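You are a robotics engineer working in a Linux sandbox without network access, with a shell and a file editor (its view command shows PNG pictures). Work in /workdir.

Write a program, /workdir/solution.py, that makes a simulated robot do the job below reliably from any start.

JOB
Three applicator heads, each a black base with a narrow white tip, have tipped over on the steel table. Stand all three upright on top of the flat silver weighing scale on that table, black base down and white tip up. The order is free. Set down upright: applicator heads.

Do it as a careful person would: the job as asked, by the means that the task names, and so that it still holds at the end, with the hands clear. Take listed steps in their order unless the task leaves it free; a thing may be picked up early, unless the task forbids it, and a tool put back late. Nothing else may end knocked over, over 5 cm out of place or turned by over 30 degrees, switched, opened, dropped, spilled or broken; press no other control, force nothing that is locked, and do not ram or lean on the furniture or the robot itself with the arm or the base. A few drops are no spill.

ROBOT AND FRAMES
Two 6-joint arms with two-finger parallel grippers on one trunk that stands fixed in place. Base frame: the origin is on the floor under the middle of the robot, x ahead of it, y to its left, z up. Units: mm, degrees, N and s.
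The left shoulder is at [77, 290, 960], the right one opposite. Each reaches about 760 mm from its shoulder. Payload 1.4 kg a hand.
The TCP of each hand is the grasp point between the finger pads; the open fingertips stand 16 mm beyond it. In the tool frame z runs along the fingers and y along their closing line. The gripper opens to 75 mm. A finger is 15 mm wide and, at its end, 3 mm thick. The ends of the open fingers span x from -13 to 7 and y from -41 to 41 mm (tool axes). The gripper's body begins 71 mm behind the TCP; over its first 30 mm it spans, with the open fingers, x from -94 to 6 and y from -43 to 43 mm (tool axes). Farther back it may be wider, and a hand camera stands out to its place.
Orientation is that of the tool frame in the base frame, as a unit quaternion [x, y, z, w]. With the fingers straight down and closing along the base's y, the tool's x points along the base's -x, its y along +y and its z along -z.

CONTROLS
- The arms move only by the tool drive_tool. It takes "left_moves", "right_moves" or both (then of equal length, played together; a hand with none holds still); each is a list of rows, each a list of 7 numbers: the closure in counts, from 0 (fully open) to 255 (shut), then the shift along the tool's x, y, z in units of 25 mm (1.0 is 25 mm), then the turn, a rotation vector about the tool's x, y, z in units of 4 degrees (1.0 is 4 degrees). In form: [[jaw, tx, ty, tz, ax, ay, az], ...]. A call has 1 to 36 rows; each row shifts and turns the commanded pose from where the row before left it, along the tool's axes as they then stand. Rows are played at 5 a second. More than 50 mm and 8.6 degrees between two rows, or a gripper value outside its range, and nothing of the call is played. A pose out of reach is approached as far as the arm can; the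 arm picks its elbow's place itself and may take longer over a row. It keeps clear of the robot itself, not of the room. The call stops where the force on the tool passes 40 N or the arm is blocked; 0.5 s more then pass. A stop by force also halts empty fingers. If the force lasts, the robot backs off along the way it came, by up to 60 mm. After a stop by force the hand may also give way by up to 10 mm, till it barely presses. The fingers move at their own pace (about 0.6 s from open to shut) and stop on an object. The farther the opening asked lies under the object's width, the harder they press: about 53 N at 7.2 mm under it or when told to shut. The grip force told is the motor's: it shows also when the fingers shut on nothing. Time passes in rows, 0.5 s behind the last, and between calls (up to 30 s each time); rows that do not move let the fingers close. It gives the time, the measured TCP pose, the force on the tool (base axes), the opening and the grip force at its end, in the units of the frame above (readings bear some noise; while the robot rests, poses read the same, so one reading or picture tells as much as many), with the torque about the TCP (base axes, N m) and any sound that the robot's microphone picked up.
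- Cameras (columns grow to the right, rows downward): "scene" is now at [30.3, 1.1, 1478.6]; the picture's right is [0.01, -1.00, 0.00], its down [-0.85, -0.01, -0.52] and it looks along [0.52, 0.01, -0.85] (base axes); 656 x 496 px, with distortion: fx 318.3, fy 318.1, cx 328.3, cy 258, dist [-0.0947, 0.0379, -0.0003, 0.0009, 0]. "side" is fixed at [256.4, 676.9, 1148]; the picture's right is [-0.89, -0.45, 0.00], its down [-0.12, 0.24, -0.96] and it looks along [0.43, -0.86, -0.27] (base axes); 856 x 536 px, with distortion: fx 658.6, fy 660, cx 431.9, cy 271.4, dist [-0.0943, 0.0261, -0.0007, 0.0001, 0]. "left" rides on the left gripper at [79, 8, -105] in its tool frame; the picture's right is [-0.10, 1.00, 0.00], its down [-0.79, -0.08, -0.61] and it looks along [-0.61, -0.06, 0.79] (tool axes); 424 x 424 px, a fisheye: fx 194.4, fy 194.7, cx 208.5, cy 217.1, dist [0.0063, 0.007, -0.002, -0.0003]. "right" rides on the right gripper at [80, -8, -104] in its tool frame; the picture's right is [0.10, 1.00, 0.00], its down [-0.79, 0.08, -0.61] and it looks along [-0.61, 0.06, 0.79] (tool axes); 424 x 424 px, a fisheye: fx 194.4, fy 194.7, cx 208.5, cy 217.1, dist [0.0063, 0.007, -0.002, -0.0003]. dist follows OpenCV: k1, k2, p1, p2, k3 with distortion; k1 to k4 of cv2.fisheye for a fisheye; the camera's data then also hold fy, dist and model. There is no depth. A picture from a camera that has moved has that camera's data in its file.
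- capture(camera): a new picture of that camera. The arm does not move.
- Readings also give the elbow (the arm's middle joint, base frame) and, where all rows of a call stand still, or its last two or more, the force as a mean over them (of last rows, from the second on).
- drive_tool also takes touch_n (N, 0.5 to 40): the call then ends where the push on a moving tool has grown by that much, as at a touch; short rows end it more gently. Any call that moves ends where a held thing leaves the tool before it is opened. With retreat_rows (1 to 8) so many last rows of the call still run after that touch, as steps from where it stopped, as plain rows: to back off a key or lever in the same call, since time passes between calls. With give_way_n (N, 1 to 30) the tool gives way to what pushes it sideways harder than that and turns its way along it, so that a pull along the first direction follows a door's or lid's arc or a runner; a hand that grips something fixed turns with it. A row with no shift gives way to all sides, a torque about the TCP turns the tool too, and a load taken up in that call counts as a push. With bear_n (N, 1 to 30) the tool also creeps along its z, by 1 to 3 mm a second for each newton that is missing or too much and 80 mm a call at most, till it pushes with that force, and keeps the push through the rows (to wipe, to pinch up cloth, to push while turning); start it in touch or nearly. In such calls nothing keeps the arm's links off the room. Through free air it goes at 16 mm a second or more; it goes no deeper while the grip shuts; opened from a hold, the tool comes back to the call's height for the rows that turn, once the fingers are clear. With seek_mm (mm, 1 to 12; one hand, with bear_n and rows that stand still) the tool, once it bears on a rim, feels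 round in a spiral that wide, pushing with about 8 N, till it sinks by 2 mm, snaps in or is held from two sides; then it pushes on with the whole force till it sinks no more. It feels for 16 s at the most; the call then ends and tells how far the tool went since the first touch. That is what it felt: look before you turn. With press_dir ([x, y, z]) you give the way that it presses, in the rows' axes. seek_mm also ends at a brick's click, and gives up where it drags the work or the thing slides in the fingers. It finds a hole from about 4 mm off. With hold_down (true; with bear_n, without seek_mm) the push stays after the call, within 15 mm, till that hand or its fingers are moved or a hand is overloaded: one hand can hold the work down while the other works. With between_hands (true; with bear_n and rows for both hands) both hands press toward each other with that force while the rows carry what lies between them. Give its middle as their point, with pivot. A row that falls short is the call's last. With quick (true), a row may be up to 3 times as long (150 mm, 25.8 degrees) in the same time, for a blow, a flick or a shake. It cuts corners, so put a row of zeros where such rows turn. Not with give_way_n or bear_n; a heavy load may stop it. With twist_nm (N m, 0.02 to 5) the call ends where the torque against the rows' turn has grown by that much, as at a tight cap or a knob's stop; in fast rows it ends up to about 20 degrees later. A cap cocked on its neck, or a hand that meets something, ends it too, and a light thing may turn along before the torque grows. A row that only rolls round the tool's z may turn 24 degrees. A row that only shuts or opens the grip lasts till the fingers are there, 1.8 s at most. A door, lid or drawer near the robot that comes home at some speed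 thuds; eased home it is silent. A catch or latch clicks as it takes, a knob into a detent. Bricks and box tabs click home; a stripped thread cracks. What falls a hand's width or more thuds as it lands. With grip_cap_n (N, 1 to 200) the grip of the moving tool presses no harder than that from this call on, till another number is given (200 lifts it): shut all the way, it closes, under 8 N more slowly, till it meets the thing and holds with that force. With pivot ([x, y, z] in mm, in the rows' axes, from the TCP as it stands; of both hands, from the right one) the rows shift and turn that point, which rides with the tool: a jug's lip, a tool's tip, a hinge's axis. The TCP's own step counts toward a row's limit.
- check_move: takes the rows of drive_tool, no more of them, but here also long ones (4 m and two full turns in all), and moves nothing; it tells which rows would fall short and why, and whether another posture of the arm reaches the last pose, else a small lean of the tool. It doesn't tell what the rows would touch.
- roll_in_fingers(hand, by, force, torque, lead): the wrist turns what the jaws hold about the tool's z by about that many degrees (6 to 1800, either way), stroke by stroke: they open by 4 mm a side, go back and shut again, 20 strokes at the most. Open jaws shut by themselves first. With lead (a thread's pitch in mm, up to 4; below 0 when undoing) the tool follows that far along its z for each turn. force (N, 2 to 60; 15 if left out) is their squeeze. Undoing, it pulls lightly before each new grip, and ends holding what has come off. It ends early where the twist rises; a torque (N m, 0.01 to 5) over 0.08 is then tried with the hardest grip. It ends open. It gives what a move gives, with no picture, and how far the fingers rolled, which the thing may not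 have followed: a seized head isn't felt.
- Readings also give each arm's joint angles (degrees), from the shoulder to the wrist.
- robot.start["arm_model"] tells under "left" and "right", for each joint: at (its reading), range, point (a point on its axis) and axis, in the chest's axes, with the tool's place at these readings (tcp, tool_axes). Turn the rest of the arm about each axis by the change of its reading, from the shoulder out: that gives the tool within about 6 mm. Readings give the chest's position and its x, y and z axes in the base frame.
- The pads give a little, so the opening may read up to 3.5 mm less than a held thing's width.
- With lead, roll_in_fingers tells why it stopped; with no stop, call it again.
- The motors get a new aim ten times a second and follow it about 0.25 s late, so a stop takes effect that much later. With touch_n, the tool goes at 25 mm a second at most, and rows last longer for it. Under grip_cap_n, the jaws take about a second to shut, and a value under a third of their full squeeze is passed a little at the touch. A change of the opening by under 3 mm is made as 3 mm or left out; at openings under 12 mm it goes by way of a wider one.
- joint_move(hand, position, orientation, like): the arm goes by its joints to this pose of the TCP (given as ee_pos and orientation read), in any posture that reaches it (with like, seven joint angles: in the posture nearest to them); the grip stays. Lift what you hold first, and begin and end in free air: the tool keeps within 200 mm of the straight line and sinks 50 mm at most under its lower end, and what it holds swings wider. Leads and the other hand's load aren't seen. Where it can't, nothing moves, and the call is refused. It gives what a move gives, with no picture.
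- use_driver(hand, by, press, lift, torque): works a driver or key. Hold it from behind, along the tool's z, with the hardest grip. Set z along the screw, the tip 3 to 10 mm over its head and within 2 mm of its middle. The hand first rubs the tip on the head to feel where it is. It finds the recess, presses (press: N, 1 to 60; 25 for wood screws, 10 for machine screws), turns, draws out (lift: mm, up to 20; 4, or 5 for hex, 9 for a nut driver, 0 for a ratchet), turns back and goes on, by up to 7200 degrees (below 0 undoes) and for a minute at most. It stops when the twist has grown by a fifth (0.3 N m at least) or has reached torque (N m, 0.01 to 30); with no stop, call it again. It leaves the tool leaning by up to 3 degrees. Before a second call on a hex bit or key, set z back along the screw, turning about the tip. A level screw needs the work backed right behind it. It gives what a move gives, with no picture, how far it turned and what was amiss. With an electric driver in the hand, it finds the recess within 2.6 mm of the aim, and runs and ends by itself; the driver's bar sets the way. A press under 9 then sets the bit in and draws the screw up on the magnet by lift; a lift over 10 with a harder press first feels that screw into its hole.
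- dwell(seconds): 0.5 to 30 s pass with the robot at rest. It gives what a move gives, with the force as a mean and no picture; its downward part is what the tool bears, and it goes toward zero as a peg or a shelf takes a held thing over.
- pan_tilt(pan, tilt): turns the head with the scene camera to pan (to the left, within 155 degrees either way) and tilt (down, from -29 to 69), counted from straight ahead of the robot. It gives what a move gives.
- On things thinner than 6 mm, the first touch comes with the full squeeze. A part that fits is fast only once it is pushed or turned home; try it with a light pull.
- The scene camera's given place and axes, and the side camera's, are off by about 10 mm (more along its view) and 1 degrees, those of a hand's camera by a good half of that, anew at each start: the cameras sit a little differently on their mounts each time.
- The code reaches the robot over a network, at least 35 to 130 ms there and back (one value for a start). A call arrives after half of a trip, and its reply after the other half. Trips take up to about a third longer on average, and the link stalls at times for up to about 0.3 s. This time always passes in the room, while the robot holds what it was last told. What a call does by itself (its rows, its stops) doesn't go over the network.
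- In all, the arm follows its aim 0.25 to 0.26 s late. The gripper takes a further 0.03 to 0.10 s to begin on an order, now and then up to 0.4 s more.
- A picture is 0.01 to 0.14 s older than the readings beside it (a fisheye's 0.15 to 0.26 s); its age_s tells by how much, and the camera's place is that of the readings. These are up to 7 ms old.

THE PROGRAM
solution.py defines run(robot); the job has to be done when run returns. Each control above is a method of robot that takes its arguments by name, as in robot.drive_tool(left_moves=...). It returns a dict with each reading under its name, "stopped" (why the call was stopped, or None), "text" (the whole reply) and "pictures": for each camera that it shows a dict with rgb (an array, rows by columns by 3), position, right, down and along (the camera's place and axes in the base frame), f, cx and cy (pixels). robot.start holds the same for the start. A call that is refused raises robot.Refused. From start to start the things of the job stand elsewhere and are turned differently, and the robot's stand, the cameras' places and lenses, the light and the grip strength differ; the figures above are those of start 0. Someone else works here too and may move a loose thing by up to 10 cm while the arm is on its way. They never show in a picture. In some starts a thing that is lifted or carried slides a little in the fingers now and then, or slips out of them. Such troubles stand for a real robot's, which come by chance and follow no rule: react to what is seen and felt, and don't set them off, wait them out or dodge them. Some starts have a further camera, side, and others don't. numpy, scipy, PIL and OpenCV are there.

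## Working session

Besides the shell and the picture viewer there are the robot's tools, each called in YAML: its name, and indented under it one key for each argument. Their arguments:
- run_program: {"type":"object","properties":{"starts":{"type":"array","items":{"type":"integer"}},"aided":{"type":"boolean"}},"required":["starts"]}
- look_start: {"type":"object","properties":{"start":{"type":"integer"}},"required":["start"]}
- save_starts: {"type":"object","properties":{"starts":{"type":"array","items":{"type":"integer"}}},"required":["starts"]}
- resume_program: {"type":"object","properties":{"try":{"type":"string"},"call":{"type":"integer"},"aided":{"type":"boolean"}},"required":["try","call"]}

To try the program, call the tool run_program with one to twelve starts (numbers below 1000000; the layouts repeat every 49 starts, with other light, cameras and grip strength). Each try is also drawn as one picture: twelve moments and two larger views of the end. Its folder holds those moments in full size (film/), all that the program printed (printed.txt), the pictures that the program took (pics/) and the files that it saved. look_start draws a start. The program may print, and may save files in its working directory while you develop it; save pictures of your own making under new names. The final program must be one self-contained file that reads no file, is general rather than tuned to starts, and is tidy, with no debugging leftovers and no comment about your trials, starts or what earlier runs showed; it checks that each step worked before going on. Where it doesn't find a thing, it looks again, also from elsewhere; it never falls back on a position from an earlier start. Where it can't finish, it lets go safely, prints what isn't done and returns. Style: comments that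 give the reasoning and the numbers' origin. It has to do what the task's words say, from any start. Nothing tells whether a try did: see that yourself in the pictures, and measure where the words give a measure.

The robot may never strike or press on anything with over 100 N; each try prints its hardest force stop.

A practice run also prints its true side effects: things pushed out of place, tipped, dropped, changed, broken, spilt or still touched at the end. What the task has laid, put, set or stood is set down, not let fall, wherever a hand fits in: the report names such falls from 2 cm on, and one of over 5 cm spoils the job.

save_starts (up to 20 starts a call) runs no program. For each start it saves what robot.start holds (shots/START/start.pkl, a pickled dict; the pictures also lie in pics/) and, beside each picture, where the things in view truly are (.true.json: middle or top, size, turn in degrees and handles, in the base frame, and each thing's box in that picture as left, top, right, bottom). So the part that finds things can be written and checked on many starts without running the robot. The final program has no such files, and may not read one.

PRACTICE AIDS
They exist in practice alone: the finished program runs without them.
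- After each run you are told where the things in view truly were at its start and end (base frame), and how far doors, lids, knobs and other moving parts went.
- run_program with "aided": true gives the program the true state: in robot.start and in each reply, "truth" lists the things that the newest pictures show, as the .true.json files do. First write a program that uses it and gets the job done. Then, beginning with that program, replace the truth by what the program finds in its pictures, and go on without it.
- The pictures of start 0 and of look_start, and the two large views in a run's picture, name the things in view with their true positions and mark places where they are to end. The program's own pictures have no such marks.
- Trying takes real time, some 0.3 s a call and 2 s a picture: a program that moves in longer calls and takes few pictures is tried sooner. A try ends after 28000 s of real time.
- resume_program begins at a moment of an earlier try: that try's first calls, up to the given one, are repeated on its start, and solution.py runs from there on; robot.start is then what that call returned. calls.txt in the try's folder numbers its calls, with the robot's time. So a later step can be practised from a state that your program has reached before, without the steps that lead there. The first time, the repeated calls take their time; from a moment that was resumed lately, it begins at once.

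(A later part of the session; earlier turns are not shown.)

```bash
cd /workdir; cat src/c_plan.py src/d_arm.py
```

```text
# ------------------------------------------------------------------ planning

class Ground:
    """Heights of all that is on the table, widened by a margin, in one arm's frame."""

    def __init__(self, survey, offset, margin, without=None):
        z = np.where(MAP_POINTS[..., 0] > survey.edge - 15, TABLE, 0).astype(np.float32)
        z[survey.clutter] = TABLE + 20          # the things within reach are flatter than this
        z[MAP_X > survey.edge + BACK_ROW] = TABLE + 100
        z[footprint(survey.scale.corners()) > 0] = SCALE_TOP
        button = survey.scale.place(BUTTON + 16 * level(np.arange(0, 360, 30))[:, :2])
        z[footprint(button) > 0] = SCALE_TOP + 15       # 3 mm high, but it must not be touched
        for head in survey.heads:
            if head is not without:
                points = head.place(HEAD_POINTS)
                z = np.maximum(z, footprint(points) * np.float32(points[:, 2].max()))
        self.z, self.offset = cv2.dilate(z, disc(margin)), offset

    def gap(self, points):
        points = points - self.offset
        column, row = np.moveaxis(np.clip(cells(points), 0, [len(MAP_Y) - 1, len(MAP_X) - 1]), -1, 0)
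        return points[..., 2] - self.z[row, column]

    def clearance(self, p, R, points, sway=0.07):
        """Least gap under points that ride with the tool.

        The hand may be tilted by 4 degrees (0.07) more than is known, so parts far
        from the fingertips need a gap of their own.
        """
        lever = np.maximum(norm(points[:, ::2] - [0, 16]) - 30, 0)
        return (self.gap(p[..., None, :] + points @ np.swapaxes(R, -1, -2)) - sway * lever).min(-1)


@dataclass
class Grip:
    """A pose of the hand at a head, in level axes that have x along the head's heading."""
    p: np.ndarray
    R: np.ndarray
    opening: float
    width: float = 0.0      # what the fingers close on
    cost: float = 0.0

    def pose(self, head):
        """The closing line follows the head's lean; the tilt stays, as the reach depends on it."""
        lean, closing = np.array([-head.lean[1], head.lean[0], 0]), self.R[:, 1]
        turn = about(2, head.heading) @ rot(lean - dot(lean, closing) * closing)
        return head.spot + turn @ self.p, turn @ self.R

    def load(self, head):
        return Load(head, *self.pose(head))


@dataclass
class Load:
    """A head in the fingers, as it lay before a hand at this pose."""
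    head: Head
    p: np.ndarray
    R: np.ndarray

    def points(self, points=HEAD_POINTS[::8]):
        """Points of the head's own frame in tool axes."""
        return (self.head.place(points) - self.p) @ self.R

    def upright(self):
        """The tool's tilt at which the head stands plumb."""
        axis = self.points(UP) - self.points(0 * UP)
        return np.degrees(np.arctan2(-axis[0], -axis[2]))


def width_grip(turn, tilt, along, cost, lift=0.0):
    """Across the base: the pads' middle line crosses the base's widest level at along."""
    R = tool(turn, tilt)
    height = lift - min((R @ TIP_STRAIGHT)[2], (R @ TIP_FIN)[2])
    slide = (9 - height) / R[2, 2]
    p = along * level(0) - slide * R[:, 2]
    return Grip(np.r_[p[:2], height], R, 56, HEAD_WIDTH, cost)


def length_grip(turn, tilt):
    """End to end. The tip's end is 3.4 mm over the table, so its finger goes 6 degrees lower."""
    R = about(1, 6) @ tool(turn, tilt)
    short = 7 - tilt / 14       # the middle of what a tilted pad offers at that height
    p = -short * level(turn) + 2.7 * UP - R @ TIP_STRAIGHT
    return Grip(p, R, 60, HEAD_LENGTH, 6 + (tilt / 13) ** 2)


# To stand a head up, the tilts at taking and at setting down must add up to about 99
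# degrees. The fins' roots allow 35 for the first. Along -12 the pads cover the ring
# but end 1 mm short of the base's face, so that the base, and not a finger, lands first.
STAND_GRIPS = [width_grip(skew, -tilt, -12, abs(skew) + 35 - tilt)
               for tilt in (35, 32) for skew in (0, 4, -4, 8, -8)]
UPRIGHT_GRIPS = [width_grip(turn + skew, tilt, 0, abs(skew) + 0.1 * abs(tilt - 50), lift=3)
                 for turn in (0, 180) for skew in (0, 10, -10, 20, -20) for tilt in (50, 45, 35, 20)]
FETCH_GRIPS = ([width_grip(turn + skew, tilt, -14, 0.4 * abs(skew) + 0.05 * abs(tilt))
                for turn in (0, 180) for skew in (0, 10, -10) for tilt in (-25, -10, 5, 20, 30, 40)]
               + [length_grip(turn, tilt) for turn in (90, -90) for tilt in (0, 10, 15, 20, 25, 30, 34)])


class Planner:
    """Finds the hand poses for one arm that are in reach and clear of all else.

    A closer look shifts a head by some millimetres, so plans leave that much to spare
    in reach, joint range and room. A snug planner, the last resort, leaves next to none.
    """

    def __init__(self, hand, survey, offset, without=None, snug=False):
        self.hand, self.survey, self.offset, self.snug = hand, survey, offset, snug
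        self.tight, self.wide = (Ground(survey, offset, margin, without) for margin in (2 if snug else 6, 16))
        self.table = TABLE + offset[2]
        self.edge = survey.edge + offset[0]

    def strain(self, p, R, hand=None, stretch=False):
        """A cost that rises near the arm's limits and is infinite beyond them."""
        q, span = inverse(hand or self.hand, p, R)
        room = np.minimum(q - JOINT_MIN, JOINT_MAX - q).min(-1)
        cost = 0.25 * np.maximum(span - 470, 0) + 0.6 * np.maximum(18 - room, 0)
        spare = np.minimum(MAX_SPAN - span, 1.5 * room)
        return np.where(spare > (3 if stretch or self.snug else 9), cost, np.inf)

    def cost(self, p, R, points, sway=0.07, **limits):
        """Strain of poses, plus a cost for close quarters; infinite where something is hit."""
        cost = self.strain(p, R, **limits)
        ok = np.isfinite(cost)
        for ground, penalty in ((self.tight, np.inf), (self.wide, 5)):
            cost[ok] += np.where(ground.clearance(p[ok], R[ok], points, sway) < -1, penalty, 0)
        return cost

    def grip_cost(self, grip, spots, headings):
        heads = Head(np.atleast_2d(spots), np.atleast_1d(headings))
        return grip.cost + self.cost(*grip.pose(heads), hand_points(grip.opening))

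    def stand(self, head):
        """The best grip from which a head can be set upright, or None."""
        grips = UPRIGHT_GRIPS if head.standing else STAND_GRIPS
        costs = [self.grip_cost(grip, head.spot, head.heading)[0] for grip in grips]
        return (grips[np.argmin(costs)],) if np.isfinite(min(costs)) else None

    def fetch(self, head):
        """A grip, and another place and heading on the table at which the head can be stood up.

        Failing that, one from which a second grip can take it to such a place.
        """
        taking = [(self.grip_cost(grip, head.spot, head.heading)[0], grip) for grip in FETCH_GRIPS]
        taking = [(cost, grip) for cost, grip in taking if np.isfinite(cost)]
        if head.standing or not taking:
            return None
        axes = (self.edge + np.arange(28, 150, 11.0), SIDE[self.hand] * np.arange(-40, 420, 12.0),
                np.arange(0, 360, 7.5))
        x, y, headings = grid(*axes)
        spots = np.c_[x, y, np.full(len(x), self.table)]
        outline = Head(np.zeros(3), -90.0).place(HEAD_POINTS[::16])
        lying = spots[:, None] + outline @ about(2, -90 - headings)
        lodging = np.where(self.wide.gap(lying).min(1) > -2, 0, np.inf)
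        lodging += 0.3 * np.maximum(self.edge + 75 - x, 0)      # what slips by the edge may fall off
        lodging[(norm(spots - head.spot) < 20) & (np.abs(wrap(headings - head.heading)) < 20)] = np.inf

        def costs(grip, wanted):
            cost, ok = np.full(len(x), np.inf), np.isfinite(wanted)
            cost[ok] = self.grip_cost(grip, spots[ok], headings[ok])
            return cost

        def best_move(onward):
            # A head lands up to a grid step off its goal, so the neighbours should do as well.
            stuck = uniform_filter(np.isinf(onward).reshape([len(axis) for axis in axes]) * 1.0, 3,
                                   mode=("nearest", "nearest", "wrap")).ravel()
            value = onward + 25 * stuck + lodging + 0.02 * norm(spots - head.spot)
            value[np.argsort(value)[1500:]] = np.inf
            totals = np.array([cost + value + 0.5 * (costs(grip, value) - grip.cost) for cost, grip in taking])
            k, i = np.unravel_index(totals.argmin(), totals.shape)
            return (taking[k][1], Head(spots[i], headings[i])) if np.isfinite(totals[k, i]) else None

        standing = costs(STAND_GRIPS[0], lodging)
        plan = best_move(standing)
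        if not plan:
            second = [(costs(grip, lodging), (costs(grip, standing) + standing + lodging).min()) for grip in FETCH_GRIPS]
            plan = best_move(np.min([cost + onward for cost, onward in second], 0))
        return plan

    def drag(self, head):
        """A pose for the shut fingers on top of a head, and the way to draw it in; or None.

        Rolled on its side, the hand can lean far enough to reach 100 mm beyond a good pinch.
        The fingertip passes the head's crest by 14 mm, so that it hooks the far slope.
        """
        front = max(self.edge + 60, 565)        # every grip reaches this far
        veers = [0, 12, -12, 24, -24] + [50, -50, 80, -80] * self.snug      # sideways, to free a hemmed-in head
        turn, tilt, roll, veer, end = grid(np.arange(-60, 61, 10), [42, 48, 54, 57, 60, 63, 66], [85, -85],
                                           veers, front + np.array([-12, 0, 25]))
        azimuth = bearing(self.hand, head.spot) + turn
        back = -level(azimuth + veer)
        length = np.clip((head.spot[0] - end) / np.maximum(-back[:, 0], 0.3), 35, 200)
        inset, start = self.survey.scale.inset, head.spot - self.offset
        if inset(start) > 0:        # a head that has toppled on the platter stays on it
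            steps = np.arange(0, 200, 5.0)[:, None]
            length = np.minimum(length, (steps * (inset(start + steps[..., None] * back) > 28)).max(0))
        way = length[:, None] * back
        R = tool(azimuth, tilt, roll)
        # Were the fingertip to slide off, it would come down 10 mm lower.
        past, drop = (8, 3) if self.snug else (14, 10)
        p = head.spot - 5 * level(head.heading) - past * back + 13 * UP - R @ [0, 0, 16]
        cost = (0.4 * tilt + 0.25 * np.abs(veer) + 0.05 * np.abs(wrap(2 * (azimuth - head.heading + 90)))
                + 0.03 * length + 0.1 * np.abs(head.spot[0] + way[:, 0] - front)
                + 3 * (dot(R[..., 0], level(head.heading)) > 0))     # the straight edge belongs at the base
        cost[(length < (20 if self.snug else 45)) | (head.spot[0] + way[:, 0] < self.edge + 40)] = np.inf
        outline, hand_cost = head.place(HEAD_POINTS[::8]), np.zeros(len(cost))
        for f in np.linspace(0, 1, 7):
            ok = np.isfinite(cost + hand_cost)
            here = self.cost(p[ok] + f * way[ok] - drop * UP, R[ok], hand_points(0), stretch=True)
            blocked = (self.tight.gap(outline + f * way[ok, None]).min(1) < -2) & (f > 0)
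            hand_cost[ok] = np.maximum(hand_cost[ok], np.where(blocked, np.inf, here))
        # Fingers must fit round it afterwards.
        halo = head.spot + 32 * level(np.arange(0, 360, 30))
        cost += hand_cost + 10 * (self.wide.gap(halo + way[:, None]).min(1) < -2)
        i, undo = cost.argmin(), about(2, -head.heading)
        return (Grip(undo @ (p[i] - head.spot), undo @ R[i], 0), way[i]) if np.isfinite(cost[i]) else None

    def stands(self, hand, load):
        """For each spot on the platter the best pose that sets a held head upright there."""
        scale = self.survey.scale
        local = np.c_[tuple(grid(np.arange(-80, 81, 10.0), np.arange(-55, 56, 10.0)))]
        spots = scale.place(local[norm(local - BUTTON) > 48]) + self.offset
        i, turn, lean = grid(np.arange(len(spots)), [0, 15, -15, 30, -30], [3, 6, 9, 12])
        lean = lean - 6 * load.head.standing
        azimuth = bearing(hand, spots[i]) + turn
        R = tool(azimuth, load.upright() - lean)
        held = load.points(np.vstack([np.zeros(3), RING[::2]]))
        p = spots[i] - R @ held[0]
        p[:, 2] = spots[i, 2] - (R[:, 2] @ held.T).min(1)
        inset = scale.inset(spots[i] - self.offset)
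        # The hand's tilt isn't measured here, so the camera keeps more room under it.
        cost = (self.cost(p, R, np.vstack([hand_points(50)[::-2], held[::4]]), 0.11, hand=hand)
                + 0.7 * np.abs(lean) + 0.06 * np.abs(turn) + np.maximum(55 - inset, 0) ** 2 / 30
                + 6 * (scale.local(spots[i] - self.offset)[:, 0] > 55))      # leave the display free
        best = cost.reshape(len(spots), -1).argmin(1) + np.arange(len(spots)) * (len(i) // len(spots))
        best = best[np.isfinite(cost[best])]
        return cost[best], spots[i[best]], azimuth[best], p[best], R[best]

    def set_up(self, load, later_hands):
        """Where to stand this head so that the hands which follow have room too.

        Returns the spot and the hand's pose, or None.
        """
        mine = self.stands(self.hand, load)
        if not len(mine[0]):
            return None
        later = [self.stands(hand, STAND_GRIPS[0].load(Head(np.zeros(3), 0.0))) for hand in later_hands]
        options = [mine] + [option for option in later if len(option[0])]
        index = np.ix_(*[np.arange(len(option[0])) for option in options])

        def crowding(standing, spots, azimuths):
            """Cost of a head that stands near the fingers' way to a spot (they span +-30 mm)."""
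            ahead, aside = dot(standing - spots, level(azimuths)), dot(standing - spots, level(azimuths + 90))
            room = np.hypot(np.maximum(ahead - 8, 0), np.maximum(np.abs(aside) - np.clip(30 - ahead / 3, 30, 50), 0))
            return np.maximum(55 - room, 0) ** 2 / 30 + 200 * (room < 26)

        total = 0
        for j, (cost, spots, azimuths, _, _) in enumerate(options):
            before = [other.spot + self.offset for other in self.survey.done]
            before += [options[k][1][index[k]] for k in range(j)]
            total = total + cost[index[j]] + sum(crowding(at, spots[index[j]], azimuths[index[j]]) for at in before)
        best = np.unravel_index(total.argmin(), total.shape)[0]
        return [mine[column][best] for column in (1, 3, 4)]


# -------------------------------------------------------------------- motion

# Friction holds each joint back by about this much, which comes to +-10 mm at the fingers.
FRICTION = np.array([0.15, 0.9, 0.7, 0.55, 0.4, 0.33])
GRIP_N = 15     # ample for so light a thing, and too little to flick it away


class Arm:
    """One arm with its hand camera. Poses are those read; what it sees is placed by them too."""

    def __init__(self, robot, hand):
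        self.robot, self.hand = robot, hand
        self.read(robot.start)
        self.aim = self.p, self.R   # rows are steps from the pose last commanded
        self.jaw = 0.0
        self.lead_up, self.lead_down = FRICTION.copy(), -FRICTION
        picture = robot.start["pictures"].get(hand) or self.capture()
        self.mount = calibrate_mount(View(picture).moved(self.R.T, -self.R.T @ self.p), self.opening)

    def read(self, reply):
        self.p = np.array(reply[self.hand + "_ee_pos"], float)
        self.R = Rotation.from_quat(reply[self.hand + "_orientation"]).as_matrix()
        self.q = inverse(self.hand, self.p, self.R)[0]
        self.opening = reply[self.hand + "_grip_width"]

    def joints(self, p, R):
        return np.clip(inverse(self.hand, p, R)[0], JOINT_MIN + 2, JOINT_MAX - 2)

    def capture(self):
        return self.robot.capture(camera=self.hand)["pictures"][self.hand]

    def tool_view(self):
        """A new picture, in tool axes."""
        view = View(self.capture())
        view.p, view.R = self.mount.p, self.mount.R
        view.hide_hand(self.opening)
        return view

    def view(self):
        return self.tool_view().moved(self.R, self.p)

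    def play(self, poses):
        """Command a list of poses, a row each; steps over the limit for a row are split."""
        rows, aims = [], []
        p0, R0 = self.aim
        for p1, R1 in poses:
            turn = rotvec(R0.T @ R1)
            n = int(max(norm(p1 - p0) / 48, norm(turn) / 8.4)) + 1
            shift, step = (p1 - p0) / n, rot(turn / n)
            for _ in range(n):
                rows.append([self.jaw, *map(float, R0.T @ shift / 25), *map(float, turn / n / 4)])
                p0, R0 = p0 + shift, R0 @ step
                aims.append((p0, R0))
        for i in range(0, len(rows), 36):
            reply = self.robot.drive_tool(**{self.hand + "_moves": rows[i:i + 36]}, grip_cap_n=GRIP_N)
            self.read(reply)
            self.aim = aims[i:i + 36][-1]
            if reply["stopped"]:
                self.aim = self.p, self.R
                raise Setback(f"the {self.hand} arm stopped: {reply['stopped']}")

    def follow(self, path, step, learn=True):
        """Play a finely sampled joint path at up to step mm a row, easing in and out.

        Each joint is commanded ahead of its path by its friction. After a move in free
        air that lead is set to what the joint did lag.
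        """
        p, R = forward(self.hand, path)
        turns = norm(rotvec(np.swapaxes(R[:-1], 1, 2) @ R[1:]))
        rows = np.r_[0, np.cumsum(np.maximum(norm(np.diff(p, axis=0)) / step, turns / 7) + 1e-9)]
        t = np.linspace(0, 1, int(1.4 * rows[-1]) + 3)
        t = (0.35 * t + 0.65 * (1 - np.cos(np.pi * t)) / 2) * rows[-1]
        path = np.stack([np.interp(t, rows, joint) for joint in path.T], 1)
        lead = inverse(self.hand, *self.aim)[0] - self.q
        aims = []
        for q, dq in zip(path[1:], np.diff(path, axis=0)):
            lead = lead + np.minimum(np.abs(dq) / 0.08, 1) * (np.where(dq > 0, self.lead_up, self.lead_down) - lead)
            aims.append(forward(self.hand, q + lead))
        self.play(aims + aims[-1:])
        if learn:
            lag, last = np.clip(path[-1] + lead - self.q, -2.5, 2.5), path[-1] - path[-min(len(path), 5)]
            self.lead_up += 0.6 * (last > 0.4) * (lag - self.lead_up)
            self.lead_down += 0.6 * (last < -0.4) * (lag - self.lead_down)

    def line(self, p, R, step=10, learn=True, start=None):
        """Go straight to a pose, from where the hand is or, in touch, from the last goal."""
        p0, R0 = (self.p, self.R) if start is None else (start, R)
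        f = np.linspace(0, 1, 20)[:, None]
        self.follow(self.joints(p0 + f * (p - p0), rot(f * rotvec(R @ R0.T)) @ R0), step, learn)

    def travel(self, p, R, ground, load=None):
        """Swing by the joints to a pose, no higher than is needed to pass 18 mm over all things."""
        points = hand_points(max(self.opening, 75 * (1 - self.jaw / 255)))
        points = points if load is None else np.vstack([points, load])
        f = np.linspace(0, 1, 80)
        way, axes = forward(self.hand, self.q + f[:, None] * (self.joints(p, R) - self.q))
        ends = way[[0, -1]]
        way[:, 2] = np.interp(f, [0, 1], ends[:, 2])
        z = way[:, 2] + np.maximum(18 - ground.clearance(way, axes, points), 0)
        z = (z - 250 * np.abs(f - f[:, None])).max(1)       # ramps instead of steps
        way[:, 2] = np.minimum(np.maximum.accumulate(z), np.maximum.accumulate(z[::-1])[::-1])
        path = self.joints(np.vstack([ends[0], way, ends[1]]), axes[np.r_[0, :len(f), -1]])
        self.follow(path, 40 if load is None else 25)

    def set_jaw(self, opening):
        """The opening for the rows to come."""
        self.jaw = 255 * (1 - opening / 75)

    def grip(self, opening):
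        """Shut (which takes a second under the cap on the force) or open, and stay in place."""
        self.set_jaw(opening)
        self.play([self.aim] * (4 if opening else 7))

    def ease(self):
        """Stop pressing: aimed at where it is, the arm is held there by its friction."""
        self.play([(self.p, self.R)] * 2)

    def touch_down(self, p, R, above, below):
        """Lower in small steps past a pose till the hand stays behind; True if it met something.

        Friction alone can hold it for a step, but not for two with the goal well below it.
        The arm gives by 3 mm a newton, so this presses with some 4 N.
        """
        goal = p + above * UP
        self.line(goal, R)
        heights = [np.inf, self.p[2]]
        while goal[2] > p[2] - below:
            self.line(goal - 4 * UP, R, 5, learn=False, start=goal)
            goal = goal - 4 * UP
            heights.append(self.p[2])
            if self.p[2] - goal[2] > (5 if heights[-3] - heights[-1] < 2 else 11):
                self.ease()
                return True
        return False
```

```bash
cd /workdir; cat src/e_job.py src/z_debug.py
```

```text
# ------------------------------------------------------------------- the job

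# (kind, snug), from the move that takes a head farthest and leaves the most to spare
MOVES = [(kind, snug) for snug in (False, True) for kind in ("stand", "fetch", "drag")]
CLEAR_VIEW = 0.66       # in clear view the scale scores over 0.8, and other places under 0.6


class Job:
    def __init__(self, robot):
        self.robot = robot
        self.arms = {hand: Arm(robot, hand) for hand in SIDE}
        self.offsets = {}       # for each arm: where it finds a thing, less where the scene camera does
        self.gaze = None
        self.survey = None
        self.stood = []         # (spot, leeway) of heads that a hand camera has seen standing
        self.attempts = []      # (head, hand, move); one that worked left the head lying otherwise
        self.put_back = None    # the hand's pose where it took what it holds

    def offset(self, hand):
        return self.offsets.get(hand, next(iter(self.offsets.values()), np.zeros(3)))

    def planner(self, hand, seen, snug=False):
        return Planner(hand, self.survey, self.offset(hand), seen, snug)

    def plan(self, move, hand, seen, head):
        kind, snug = move
        return getattr(self.planner(hand, seen, snug), kind)(head)

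    def ground(self, arm, without=None):
        """The map for swings, with 18 mm to spare for the arm's lag."""
        return Ground(self.survey, self.offset(arm.hand), 18, without)

    def tried(self, head, hand, move):
        return sum(head.is_like(before) and (hand, move) == (by, made) for before, by, made in self.attempts)

    # Looking

    def scene_view(self, gaze=None):
        if gaze and gaze != self.gaze:
            self.robot.pan_tilt(pan=gaze[0], tilt=gaze[1])
            self.gaze = gaze
        return View(self.robot.capture(camera="scene")["pictures"]["scene"])

    def park(self, arm):
        """Hand up and out to the side, clear of the table and of the scene camera's view."""
        p, R = np.array([300.0, 430.0 * SIDE[arm.hand], 970.0]), tool(20 * SIDE[arm.hand], 20)
        arm.set_jaw(0)      # shut fingers hide the least from the hand camera
        if self.survey:
            arm.travel(p, R, self.ground(arm))
        else:
            arm.line(p, R, 40)

    def take_survey(self):
        """Find scale and heads. Where one is missing, look again with the head turned, then with the hands."""
        survey = None
        for gaze in ((0, 48), (15, 52), (-15, 44), (0, 48)):
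            view = self.scene_view(gaze)
            score, scale = find_scale(view)
            if score > CLEAR_VIEW:
                edge = find_front_edge(view)
                done = self.still_standing(view, scale)
                heads = (done + find_heads(view, scale, edge))[:HEADS]
                survey = Survey(scale, edge, find_clutter(view, scale, edge, heads), heads, done)
                if len(heads) == HEADS:
                    break
        if not survey:
            raise Setback("the scale is not in view")
        self.survey, self.stood = survey, [(head.spot, 8) for head in survey.done]
        for arm in self.arms.values():
            if len(survey.heads) < HEADS:
                self.search(arm)

    def still_standing(self, view, scale):
        """The heads that a hand camera saw standing and that have not stirred since; they are masked.

        From afar, a head that lies with its tip away looks much like one that stands, and
        two that stand in line look like one that lies, so the scene camera only confirms.
        """
        done = []
        for spot, leeway in self.stood:
            score, head = match_head(view, Head(spot, 0.0, standing=True), leeway - 2, 90)
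            if score > 0.7 and norm(head.spot - spot) < leeway and scale.carries(head.spot):
                view.hide(head.place(HEAD_POINTS), 1)
                done.append(head)
        return done

    def search(self, arm):
        """Add to the survey the heads that a hand camera finds from above the table's front."""
        survey = self.survey
        p = np.array([survey.edge, 200.0 * SIDE[arm.hand], TABLE + 170])
        arm.travel(p, tool(bearing(arm.hand, p), 5), self.ground(arm))
        view = arm.view().moved(np.eye(3), -self.offset(arm.hand))
        self.park(arm)
        for head in find_heads(view, survey.scale, survey.edge):
            if len(survey.heads) < HEADS and all(norm(head.spot - other.spot) > 45 for other in survey.heads):
                survey.heads.append(head)

    def note_standing(self, arm, head, seen):
        """Enter a head that stands on the platter in the survey; a hand's view of it is good to 25 mm."""
        head = head.shifted(-self.offset(arm.hand))
        head.spot[2] = SCALE_TOP
        self.survey.heads[self.survey.heads.index(seen)] = head
        self.stood.append((head.spot, 25))

    def go_to_look(self, arm, spot):
        """Put the hand short of a spot and beside it, so that both cameras see it."""
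        p = spot + [-55, 85 * SIDE[arm.hand], 80]
        poses = [tool(bearing(arm.hand, p), tilt) for tilt in range(20, 56, 5)]
        R = next((R for R in poses if inverse(arm.hand, p, R)[1] < 495), poses[-1])
        arm.travel(p, R, self.ground(arm))

    def inspect(self, arm, seen):
        """Measure a surveyed head in the arm's frame, and with it the two frames' offset."""
        spot = seen.spot + self.offset(arm.hand)
        self.go_to_look(arm, spot)
        score, head = identify_head(arm.view(), spot, 24 if arm.hand in self.offsets else 48)
        if score < 0.6:
            raise Setback("the hand camera does not find the head")
        # The offset holds only if nobody has moved the head since the survey.
        view = self.scene_view()
        if match_head(view, seen, 6, 0)[0] > 0.7:
            if head.standing == seen.standing:
                self.offsets[arm.hand] = head.spot - seen.spot
        elif self.tried(seen, arm.hand, "look") < 2:
            raise Setback("the head has been moved")
        self.follow_scale(view)
        return head

    def follow_scale(self, view):
        """Follow the scale if someone has moved it; False if it seems to have, but too much is hidden."""
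        scale = self.survey.scale
        stay = find_scale(view, scale.middle, 6, scale.heading)[0]
        score, scale = find_scale(view, scale.middle, 130)
        if score > max(stay + 0.08, CLEAR_VIEW):
            self.survey.scale = scale
        return not stay + 0.08 < score <= CLEAR_VIEW

    # Moves

    def come_down(self, arm, head, grip, ground, height):
        """Bring the hand to a height over its pose at a head, looking and correcting on the way."""
        arm.set_jaw(grip.opening)
        p, R = grip.pose(head)
        arm.travel(p + 50 * UP, R, ground)
        best = 0
        for attempt in range(7):
            view = arm.view()
            score, found = match_head(view, head, 15 if attempt else 24, 15)
            if score < 0.55:
                raise Setback("the head is not where it was")
            if score < best - 0.12:
                # The tip is lost in the hand's shadow. The base alone tells direction, but not distance.
                ray, change = found.place(8 * UP) - view.p, found.place(8 * UP) - head.place(8 * UP)
                found = head.shifted(change - ray * dot(change, ray) / dot(ray, ray))
            head, best = found, max(best, score)
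            p, R = grip.pose(head)
            if norm(forward(arm.hand, arm.joints(p, R))[0] - p) > 3:
                raise Setback("the head is out of reach that way")
            miss = arm.p - p
            # Shutting centres the head along the closing line; across it the pads are narrow.
            across = np.cross(R[:, 1], UP)
            off = max(abs(dot(miss, across)) / 2.5, abs(dot(miss, np.cross(across, UP))) / 4) / (1 + attempt / 8)
            # A hand that is tilted a little more than it reads meets the table some millimetres early.
            if off < 1 and miss[2] < height + 3 + attempt:
                return head
            if miss[2] < 12:        # fingertips on the table would stick: hop
                arm.line(arm.p + 10 * UP, R)
            if miss[2] > 35 or off > 2:
                arm.line(p + max(22, height) * UP, R)
            else:
                arm.line(p + (height + 7) * UP, R)
                arm.line(p + (height - 2) * UP, R, 5, learn=False)
        raise Setback("the fingers do not get into place")

    def pick(self, arm, head, grip, ground):
        """Take a head and lift it just off the table."""
        head = self.come_down(arm, head, grip, ground, 0)
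        arm.grip(0)
        self.put_back = arm.p, arm.R
        self.check_grip(arm, grip)
        load = Load(head, arm.p, arm.R)
        arm.line(arm.p + 18 * UP, arm.R)
        self.check_grip(arm, grip)
        return load

    def check_grip(self, arm, grip):
        """The pads give by up to 3.5 mm, and the neck is 3 mm slimmer than the ring."""
        if not grip.width - 6.5 < arm.opening < grip.width + 4:
            raise Setback(f"the head is not in the fingers as it should be (opening {arm.opening:.0f} mm)")

    def look_at_load(self, arm, load):
        """Measure a head in the fingers, where it may have slid or tipped.

        A fit that takes the ring out from between the pads has caught on something behind it.
        """
        score, head = match_head(arm.tool_view().moved(load.R, load.p), load.head, 9, 0, pitch=10)
        now = replace(load, head=head)
        slid = now.points(8 * UP) - load.points(8 * UP)
        return now if score > 0.7 and norm(slid[::2]) < 6 else load

    def let_go(self, arm):
        """Open by 10 mm a side and draw the fingers back and up."""
        arm.grip(min(arm.opening + 20, 75))
        self.put_back = None
        arm.line(arm.p + 45 * UP - 30 * arm.R[:, 2], arm.R, 14)

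    def stand(self, arm, seen, head, grip):
        later_hands = [self.hands_for(other)[0] for other in self.to_do() if other is not seen]

        def plan(load):
            found = self.planner(arm.hand, seen).set_up(load, later_hands)
            if not found:
                raise Setback("no free spot on the scale is in reach")
            return found

        def carry(height):
            spot, p, R = plan(load)
            arm.travel(p + height * UP, R, self.ground(arm, seen), load.points())
            self.check_grip(arm, grip)
            return spot, p, R

        plan(grip.load(head))
        load = self.pick(arm, head, grip, self.ground(arm, seen))
        self.follow_scale(self.scene_view())
        carry(26)
        if not self.follow_scale(self.scene_view()):       # get the hand out of the way and see
            arm.travel(load.p + 20 * UP, load.R, self.ground(arm, seen), load.points())
            self.follow_scale(self.scene_view())
            carry(26)
        load = self.look_at_load(arm, load)
        spot, p, R = carry(26)
        if not arm.touch_down(p, R, 18, 26):
            raise Setback("the scale is not under the head")
        self.check_grip(arm, grip)
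        self.let_go(arm)
        score, stood = identify_head(arm.view(), spot, 21)
        if score < 0.55 or not stood.standing:
            raise Setback("the head was not seen to stay upright")
        self.note_standing(arm, stood, seen)

    def fetch(self, arm, seen, head, grip, goal):
        ground = self.ground(arm, seen)
        load = self.pick(arm, head, grip, ground)
        p, R = grip.pose(goal.shifted(load.head.spot - head.spot))     # the close look is the better one
        arm.travel(p + 20 * UP, R, ground, load.points())
        self.check_grip(arm, grip)
        if not arm.touch_down(p, R, 10, 28):
            raise Setback("the table is not under the head")
        self.let_go(arm)

    def drag(self, arm, seen, head, grip, way):
        p, R = grip.pose(self.come_down(arm, head, grip, self.ground(arm, seen), 20))
        pressed = p - 15 * UP       # about 5 N; and if the finger misses, it just meets the table
        arm.line(pressed, R, 6, learn=False)
        arm.line(pressed + way, R, 9, learn=False, start=pressed)
        arm.line(p + way + 45 * UP, R, 14, start=pressed + way)

    def advance(self, arm, seen):
        """Look at a head and make the best move; one that has failed twice here comes last."""
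        self.attempts.append((seen, arm.hand, "look"))
        head = self.inspect(arm, seen)
        if head.standing and self.survey.scale.carries(head.spot - self.offset(arm.hand)):
            return self.note_standing(arm, head, seen)
        for move in sorted(MOVES, key=lambda move: self.tried(seen, arm.hand, move) // 2):
            self.attempts.append((seen, arm.hand, move))
            plan = self.plan(move, arm.hand, seen, head)
            if plan:
                return getattr(self, move[0])(arm, seen, head, *plan)
        raise Setback("this arm has no way to move the head")

    def recover(self, arm):
        """Set down whatever is still held where it was taken, and get the fingers clear."""
        if self.put_back and arm.opening > 8:
            p, R = self.put_back
            if norm(arm.p - p) > 25:
                arm.travel(p + 28 * UP, R, self.ground(arm), np.array([[0, 0, 25.0]]))
            if norm(arm.p - p) > 3:
                arm.touch_down(p, R, 18, 28)
            self.let_go(arm)
        else:
            self.put_back = None
            arm.line(arm.p + 35 * UP, arm.R)

    # What to do next

    def hands_for(self, head):
        """Both hands, that of the head's side first."""
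        return ("left", "right") if head.spot[1] > 30 else ("right", "left")

    def to_do(self):
        """One in the way on the platter goes first; then, side by side, the nearer before the farther."""
        return sorted((head for head in self.survey.heads if head not in self.survey.done),
                      key=lambda head: (head.spot[2] < SCALE_TOP - 9, self.hands_for(head)[0] == "left", head.spot[0]))

    def choose(self):
        """The next head and the arm that has the best move for it, or None if all has been tried."""
        for patience in (2, 4):
            for head in self.to_do():
                hands = [hand for hand in self.hands_for(head) if self.tried(head, hand, "look") < 2 * patience]
                for move in MOVES:
                    for hand in hands:
                        if (self.tried(head, hand, move) < patience
                                and self.plan(move, hand, head, head.shifted(self.offset(hand)))):
                            return self.arms[hand], head
                # Seen from close by, there may be a way after all, or nothing left to do.
                if hands and self.tried(head, hands[0], "look") < patience / 2:
                    return self.arms[hands[0]], head
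        return None

    def safely(self, action, *arguments):
        """Carry out an action; False if it did not work out."""
        try:
            action(*arguments)
            return True
        except (Setback, self.robot.Refused) as setback:
            print(f"Setback: {setback}.")
            return False

    def insist(self, action, arm):
        """A stop, such as that for a lost load, can end the next call too: try three times."""
        return any(self.safely(action, arm) for _ in range(3))

    def work(self):
        for arm in self.arms.values():
            self.insist(self.park, arm)
        for _ in range(40):     # three moves a head are the most that a smooth run needs
            choice = self.safely(self.take_survey) and self.choose()
            if not choice:
                return
            arm, head = choice
            if not self.safely(self.advance, arm, head) and not self.insist(self.recover, arm):
                self.insist(self.let_go, arm)
            self.insist(self.park, arm)
        self.safely(self.take_survey)


def run(robot):
    job = Job(robot)
    job.work()
    done = len(job.survey.done) if job.survey else 0
    if done == HEADS:
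        print("All three heads stand upright on the scale.")
    else:
        print(f"Not done: {HEADS - done} of the {HEADS} heads could not be stood upright on the scale.")


# ---- development logging
import pickle as _pk, time as _time
np.set_printoptions(precision=1, suppress=True, linewidth=220)
_S = dict(t=0, truth=None, snaps=[], n=0, setbacks=0)
_MAX_SETBACKS = 8
def _truth():
    return [(t['centre'], t['yaw'], t['tilt']) for t in _S['truth'] or [] if t['name'] == 'applicator head']
class _Robot:
    def __init__(s, robot): s._r = robot; s.start = robot.start; s.Refused = robot.Refused
    def __getattr__(s, name):
        f = getattr(s._r, name)
        def call(**kw):
            r = f(**kw); _S['n'] += 1
            _S['t'] = r.get('t', _S['t'])
            if r.get('pictures'): _S['truth'] = r.get('truth')
            if r.get('stopped'): _log('   STOP', r['stopped'])
            _snd = [l for l in r.get('text', '').split('\n') if 'sound' in l.lower() or 'heard' in l.lower()]
            if _snd: _log('   SOUND', _snd)
            _S['last'] = r
            return r
        return call
_print = print
_F = open('log.txt', 'w')
def _log(*a): _print(f"[{_S['n']:3d} {_S['t']:5.0f}]", *a, file=_F, flush=True)
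def print(*a): _log(*a); _print(_S['n'], *a)
def _h(h): return f"{h.spot} h{wrap(h.heading):.0f}{' STANDING' if h.standing else ''}"
def _wrap(owner, name, after=None, before=None):
    f = getattr(owner, name) if owner else globals()[name]
    def g(*a, **k):
        if before: before(*a, **k)
        r = f(*a, **k)
        if after: after(r, *a, **k)
        return r
    setattr(owner, name, g) if owner else globals().__setitem__(name, g)
def _moved(r, s, p, R, *a, **k):
    _log('     err', s.p - p, rotvec(s.R @ R.T), 'at', s.p, f'D{inverse(s.hand, s.p, s.R)[1]:.0f} w{s.opening:.1f}', 'F', np.array(_S['last'][s.hand + '_contact_force']))
_wrap(Arm, 'line', _moved); _wrap(Arm, 'travel', _moved)
_wrap(Arm, 'grip', lambda r, s, w: _log('   grip', round(w), '->', s.opening))
_wrap(Arm, 'touch_down', lambda r, s, p, *a: _log('   touch', r, s.p - p))
def _view(r, s):
    _S['snaps'].append(dict(n=_S['n'], hand=s.hand, p=s.p, R=s.R, w=s.opening, mount=(s.mount.p, s.mount.R), truth=_S['truth'], fits=[]))
_wrap(Arm, 'tool_view', _view)
def _fit(r, view, guess, *a, **k):
    if view.fisheye:
        h = r[1]
        _S['snaps'][-1]['fits'].append(dict(score=r[0], head=(h.spot, h.heading, h.standing, h.lean), guess=(guess.spot, guess.heading, guess.standing), cam=(view.p, view.R)))
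        _pk.dump(_S['snaps'], open('snaps.pkl', 'wb'))
        _log(f'   fit {r[0]:.2f}', _h(h), 'd', h.spot - guess.spot, 'lean', np.array(h.lean), _truth() or '')
_wrap(None, 'match_head', _fit)
_wrap(None, 'find_scale', lambda r, view, *a: _log(f"   scale {a[1:2]} {r[0]:.2f}", r[1].middle[:2], f'{wrap(r[1].heading):.0f}'))
_wrap(Job, 'take_survey', lambda r, s: s.survey and _log('SURVEY edge', s.survey.edge, [_h(h) + ' DONE' * (h in s.survey.done) for h in s.survey.heads], _truth() or ''))
_wrap(Job, 'inspect', lambda r, s, arm, seen: _log('  inspected', arm.hand, _h(r), 'offset', s.offset(arm.hand)))
def _g(g): return f"w{g.width} tilt{np.degrees(np.arccos(-g.R[2, 2])):.0f} cost{g.cost:.0f}"
_wrap(Job, 'stand', before=lambda s, arm, seen, h, g: _log('STAND', arm.hand, _g(g)))
_wrap(Job, 'fetch', before=lambda s, arm, seen, h, g, goal: _log('FETCH', arm.hand, _g(g), '->', _h(goal)))
_wrap(Job, 'drag', before=lambda s, arm, seen, h, g, way: _log('DRAG', arm.hand, _g(g), way))
_wrap(Job, 'come_down', lambda r, s, arm, h, g, *a: _log('  in place, miss', (arm.p - g.pose(r)[0]) @ about(2, r.heading)))
_wrap(Planner, 'set_up', lambda r, s, load, *a: r and _log('  spot', r[0], f'az{np.degrees(np.arctan2(r[2][1, 2], r[2][0, 2])):.0f} tilt{np.degrees(np.arccos(-r[2][2, 2])):.0f} of {load.upright():.0f} inset{s.survey.scale.inset(r[0] - s.offset):.0f}'))
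def _count(*a): _S['setbacks'] += 1
_wrap(Job, 'recover', before=_count)
_choose = Job.choose
Job.choose = lambda s: _choose(s) if _S['setbacks'] < _MAX_SETBACKS else None
_run = run
def run(robot):
    _run(_Robot(robot))
    _log('end')
```

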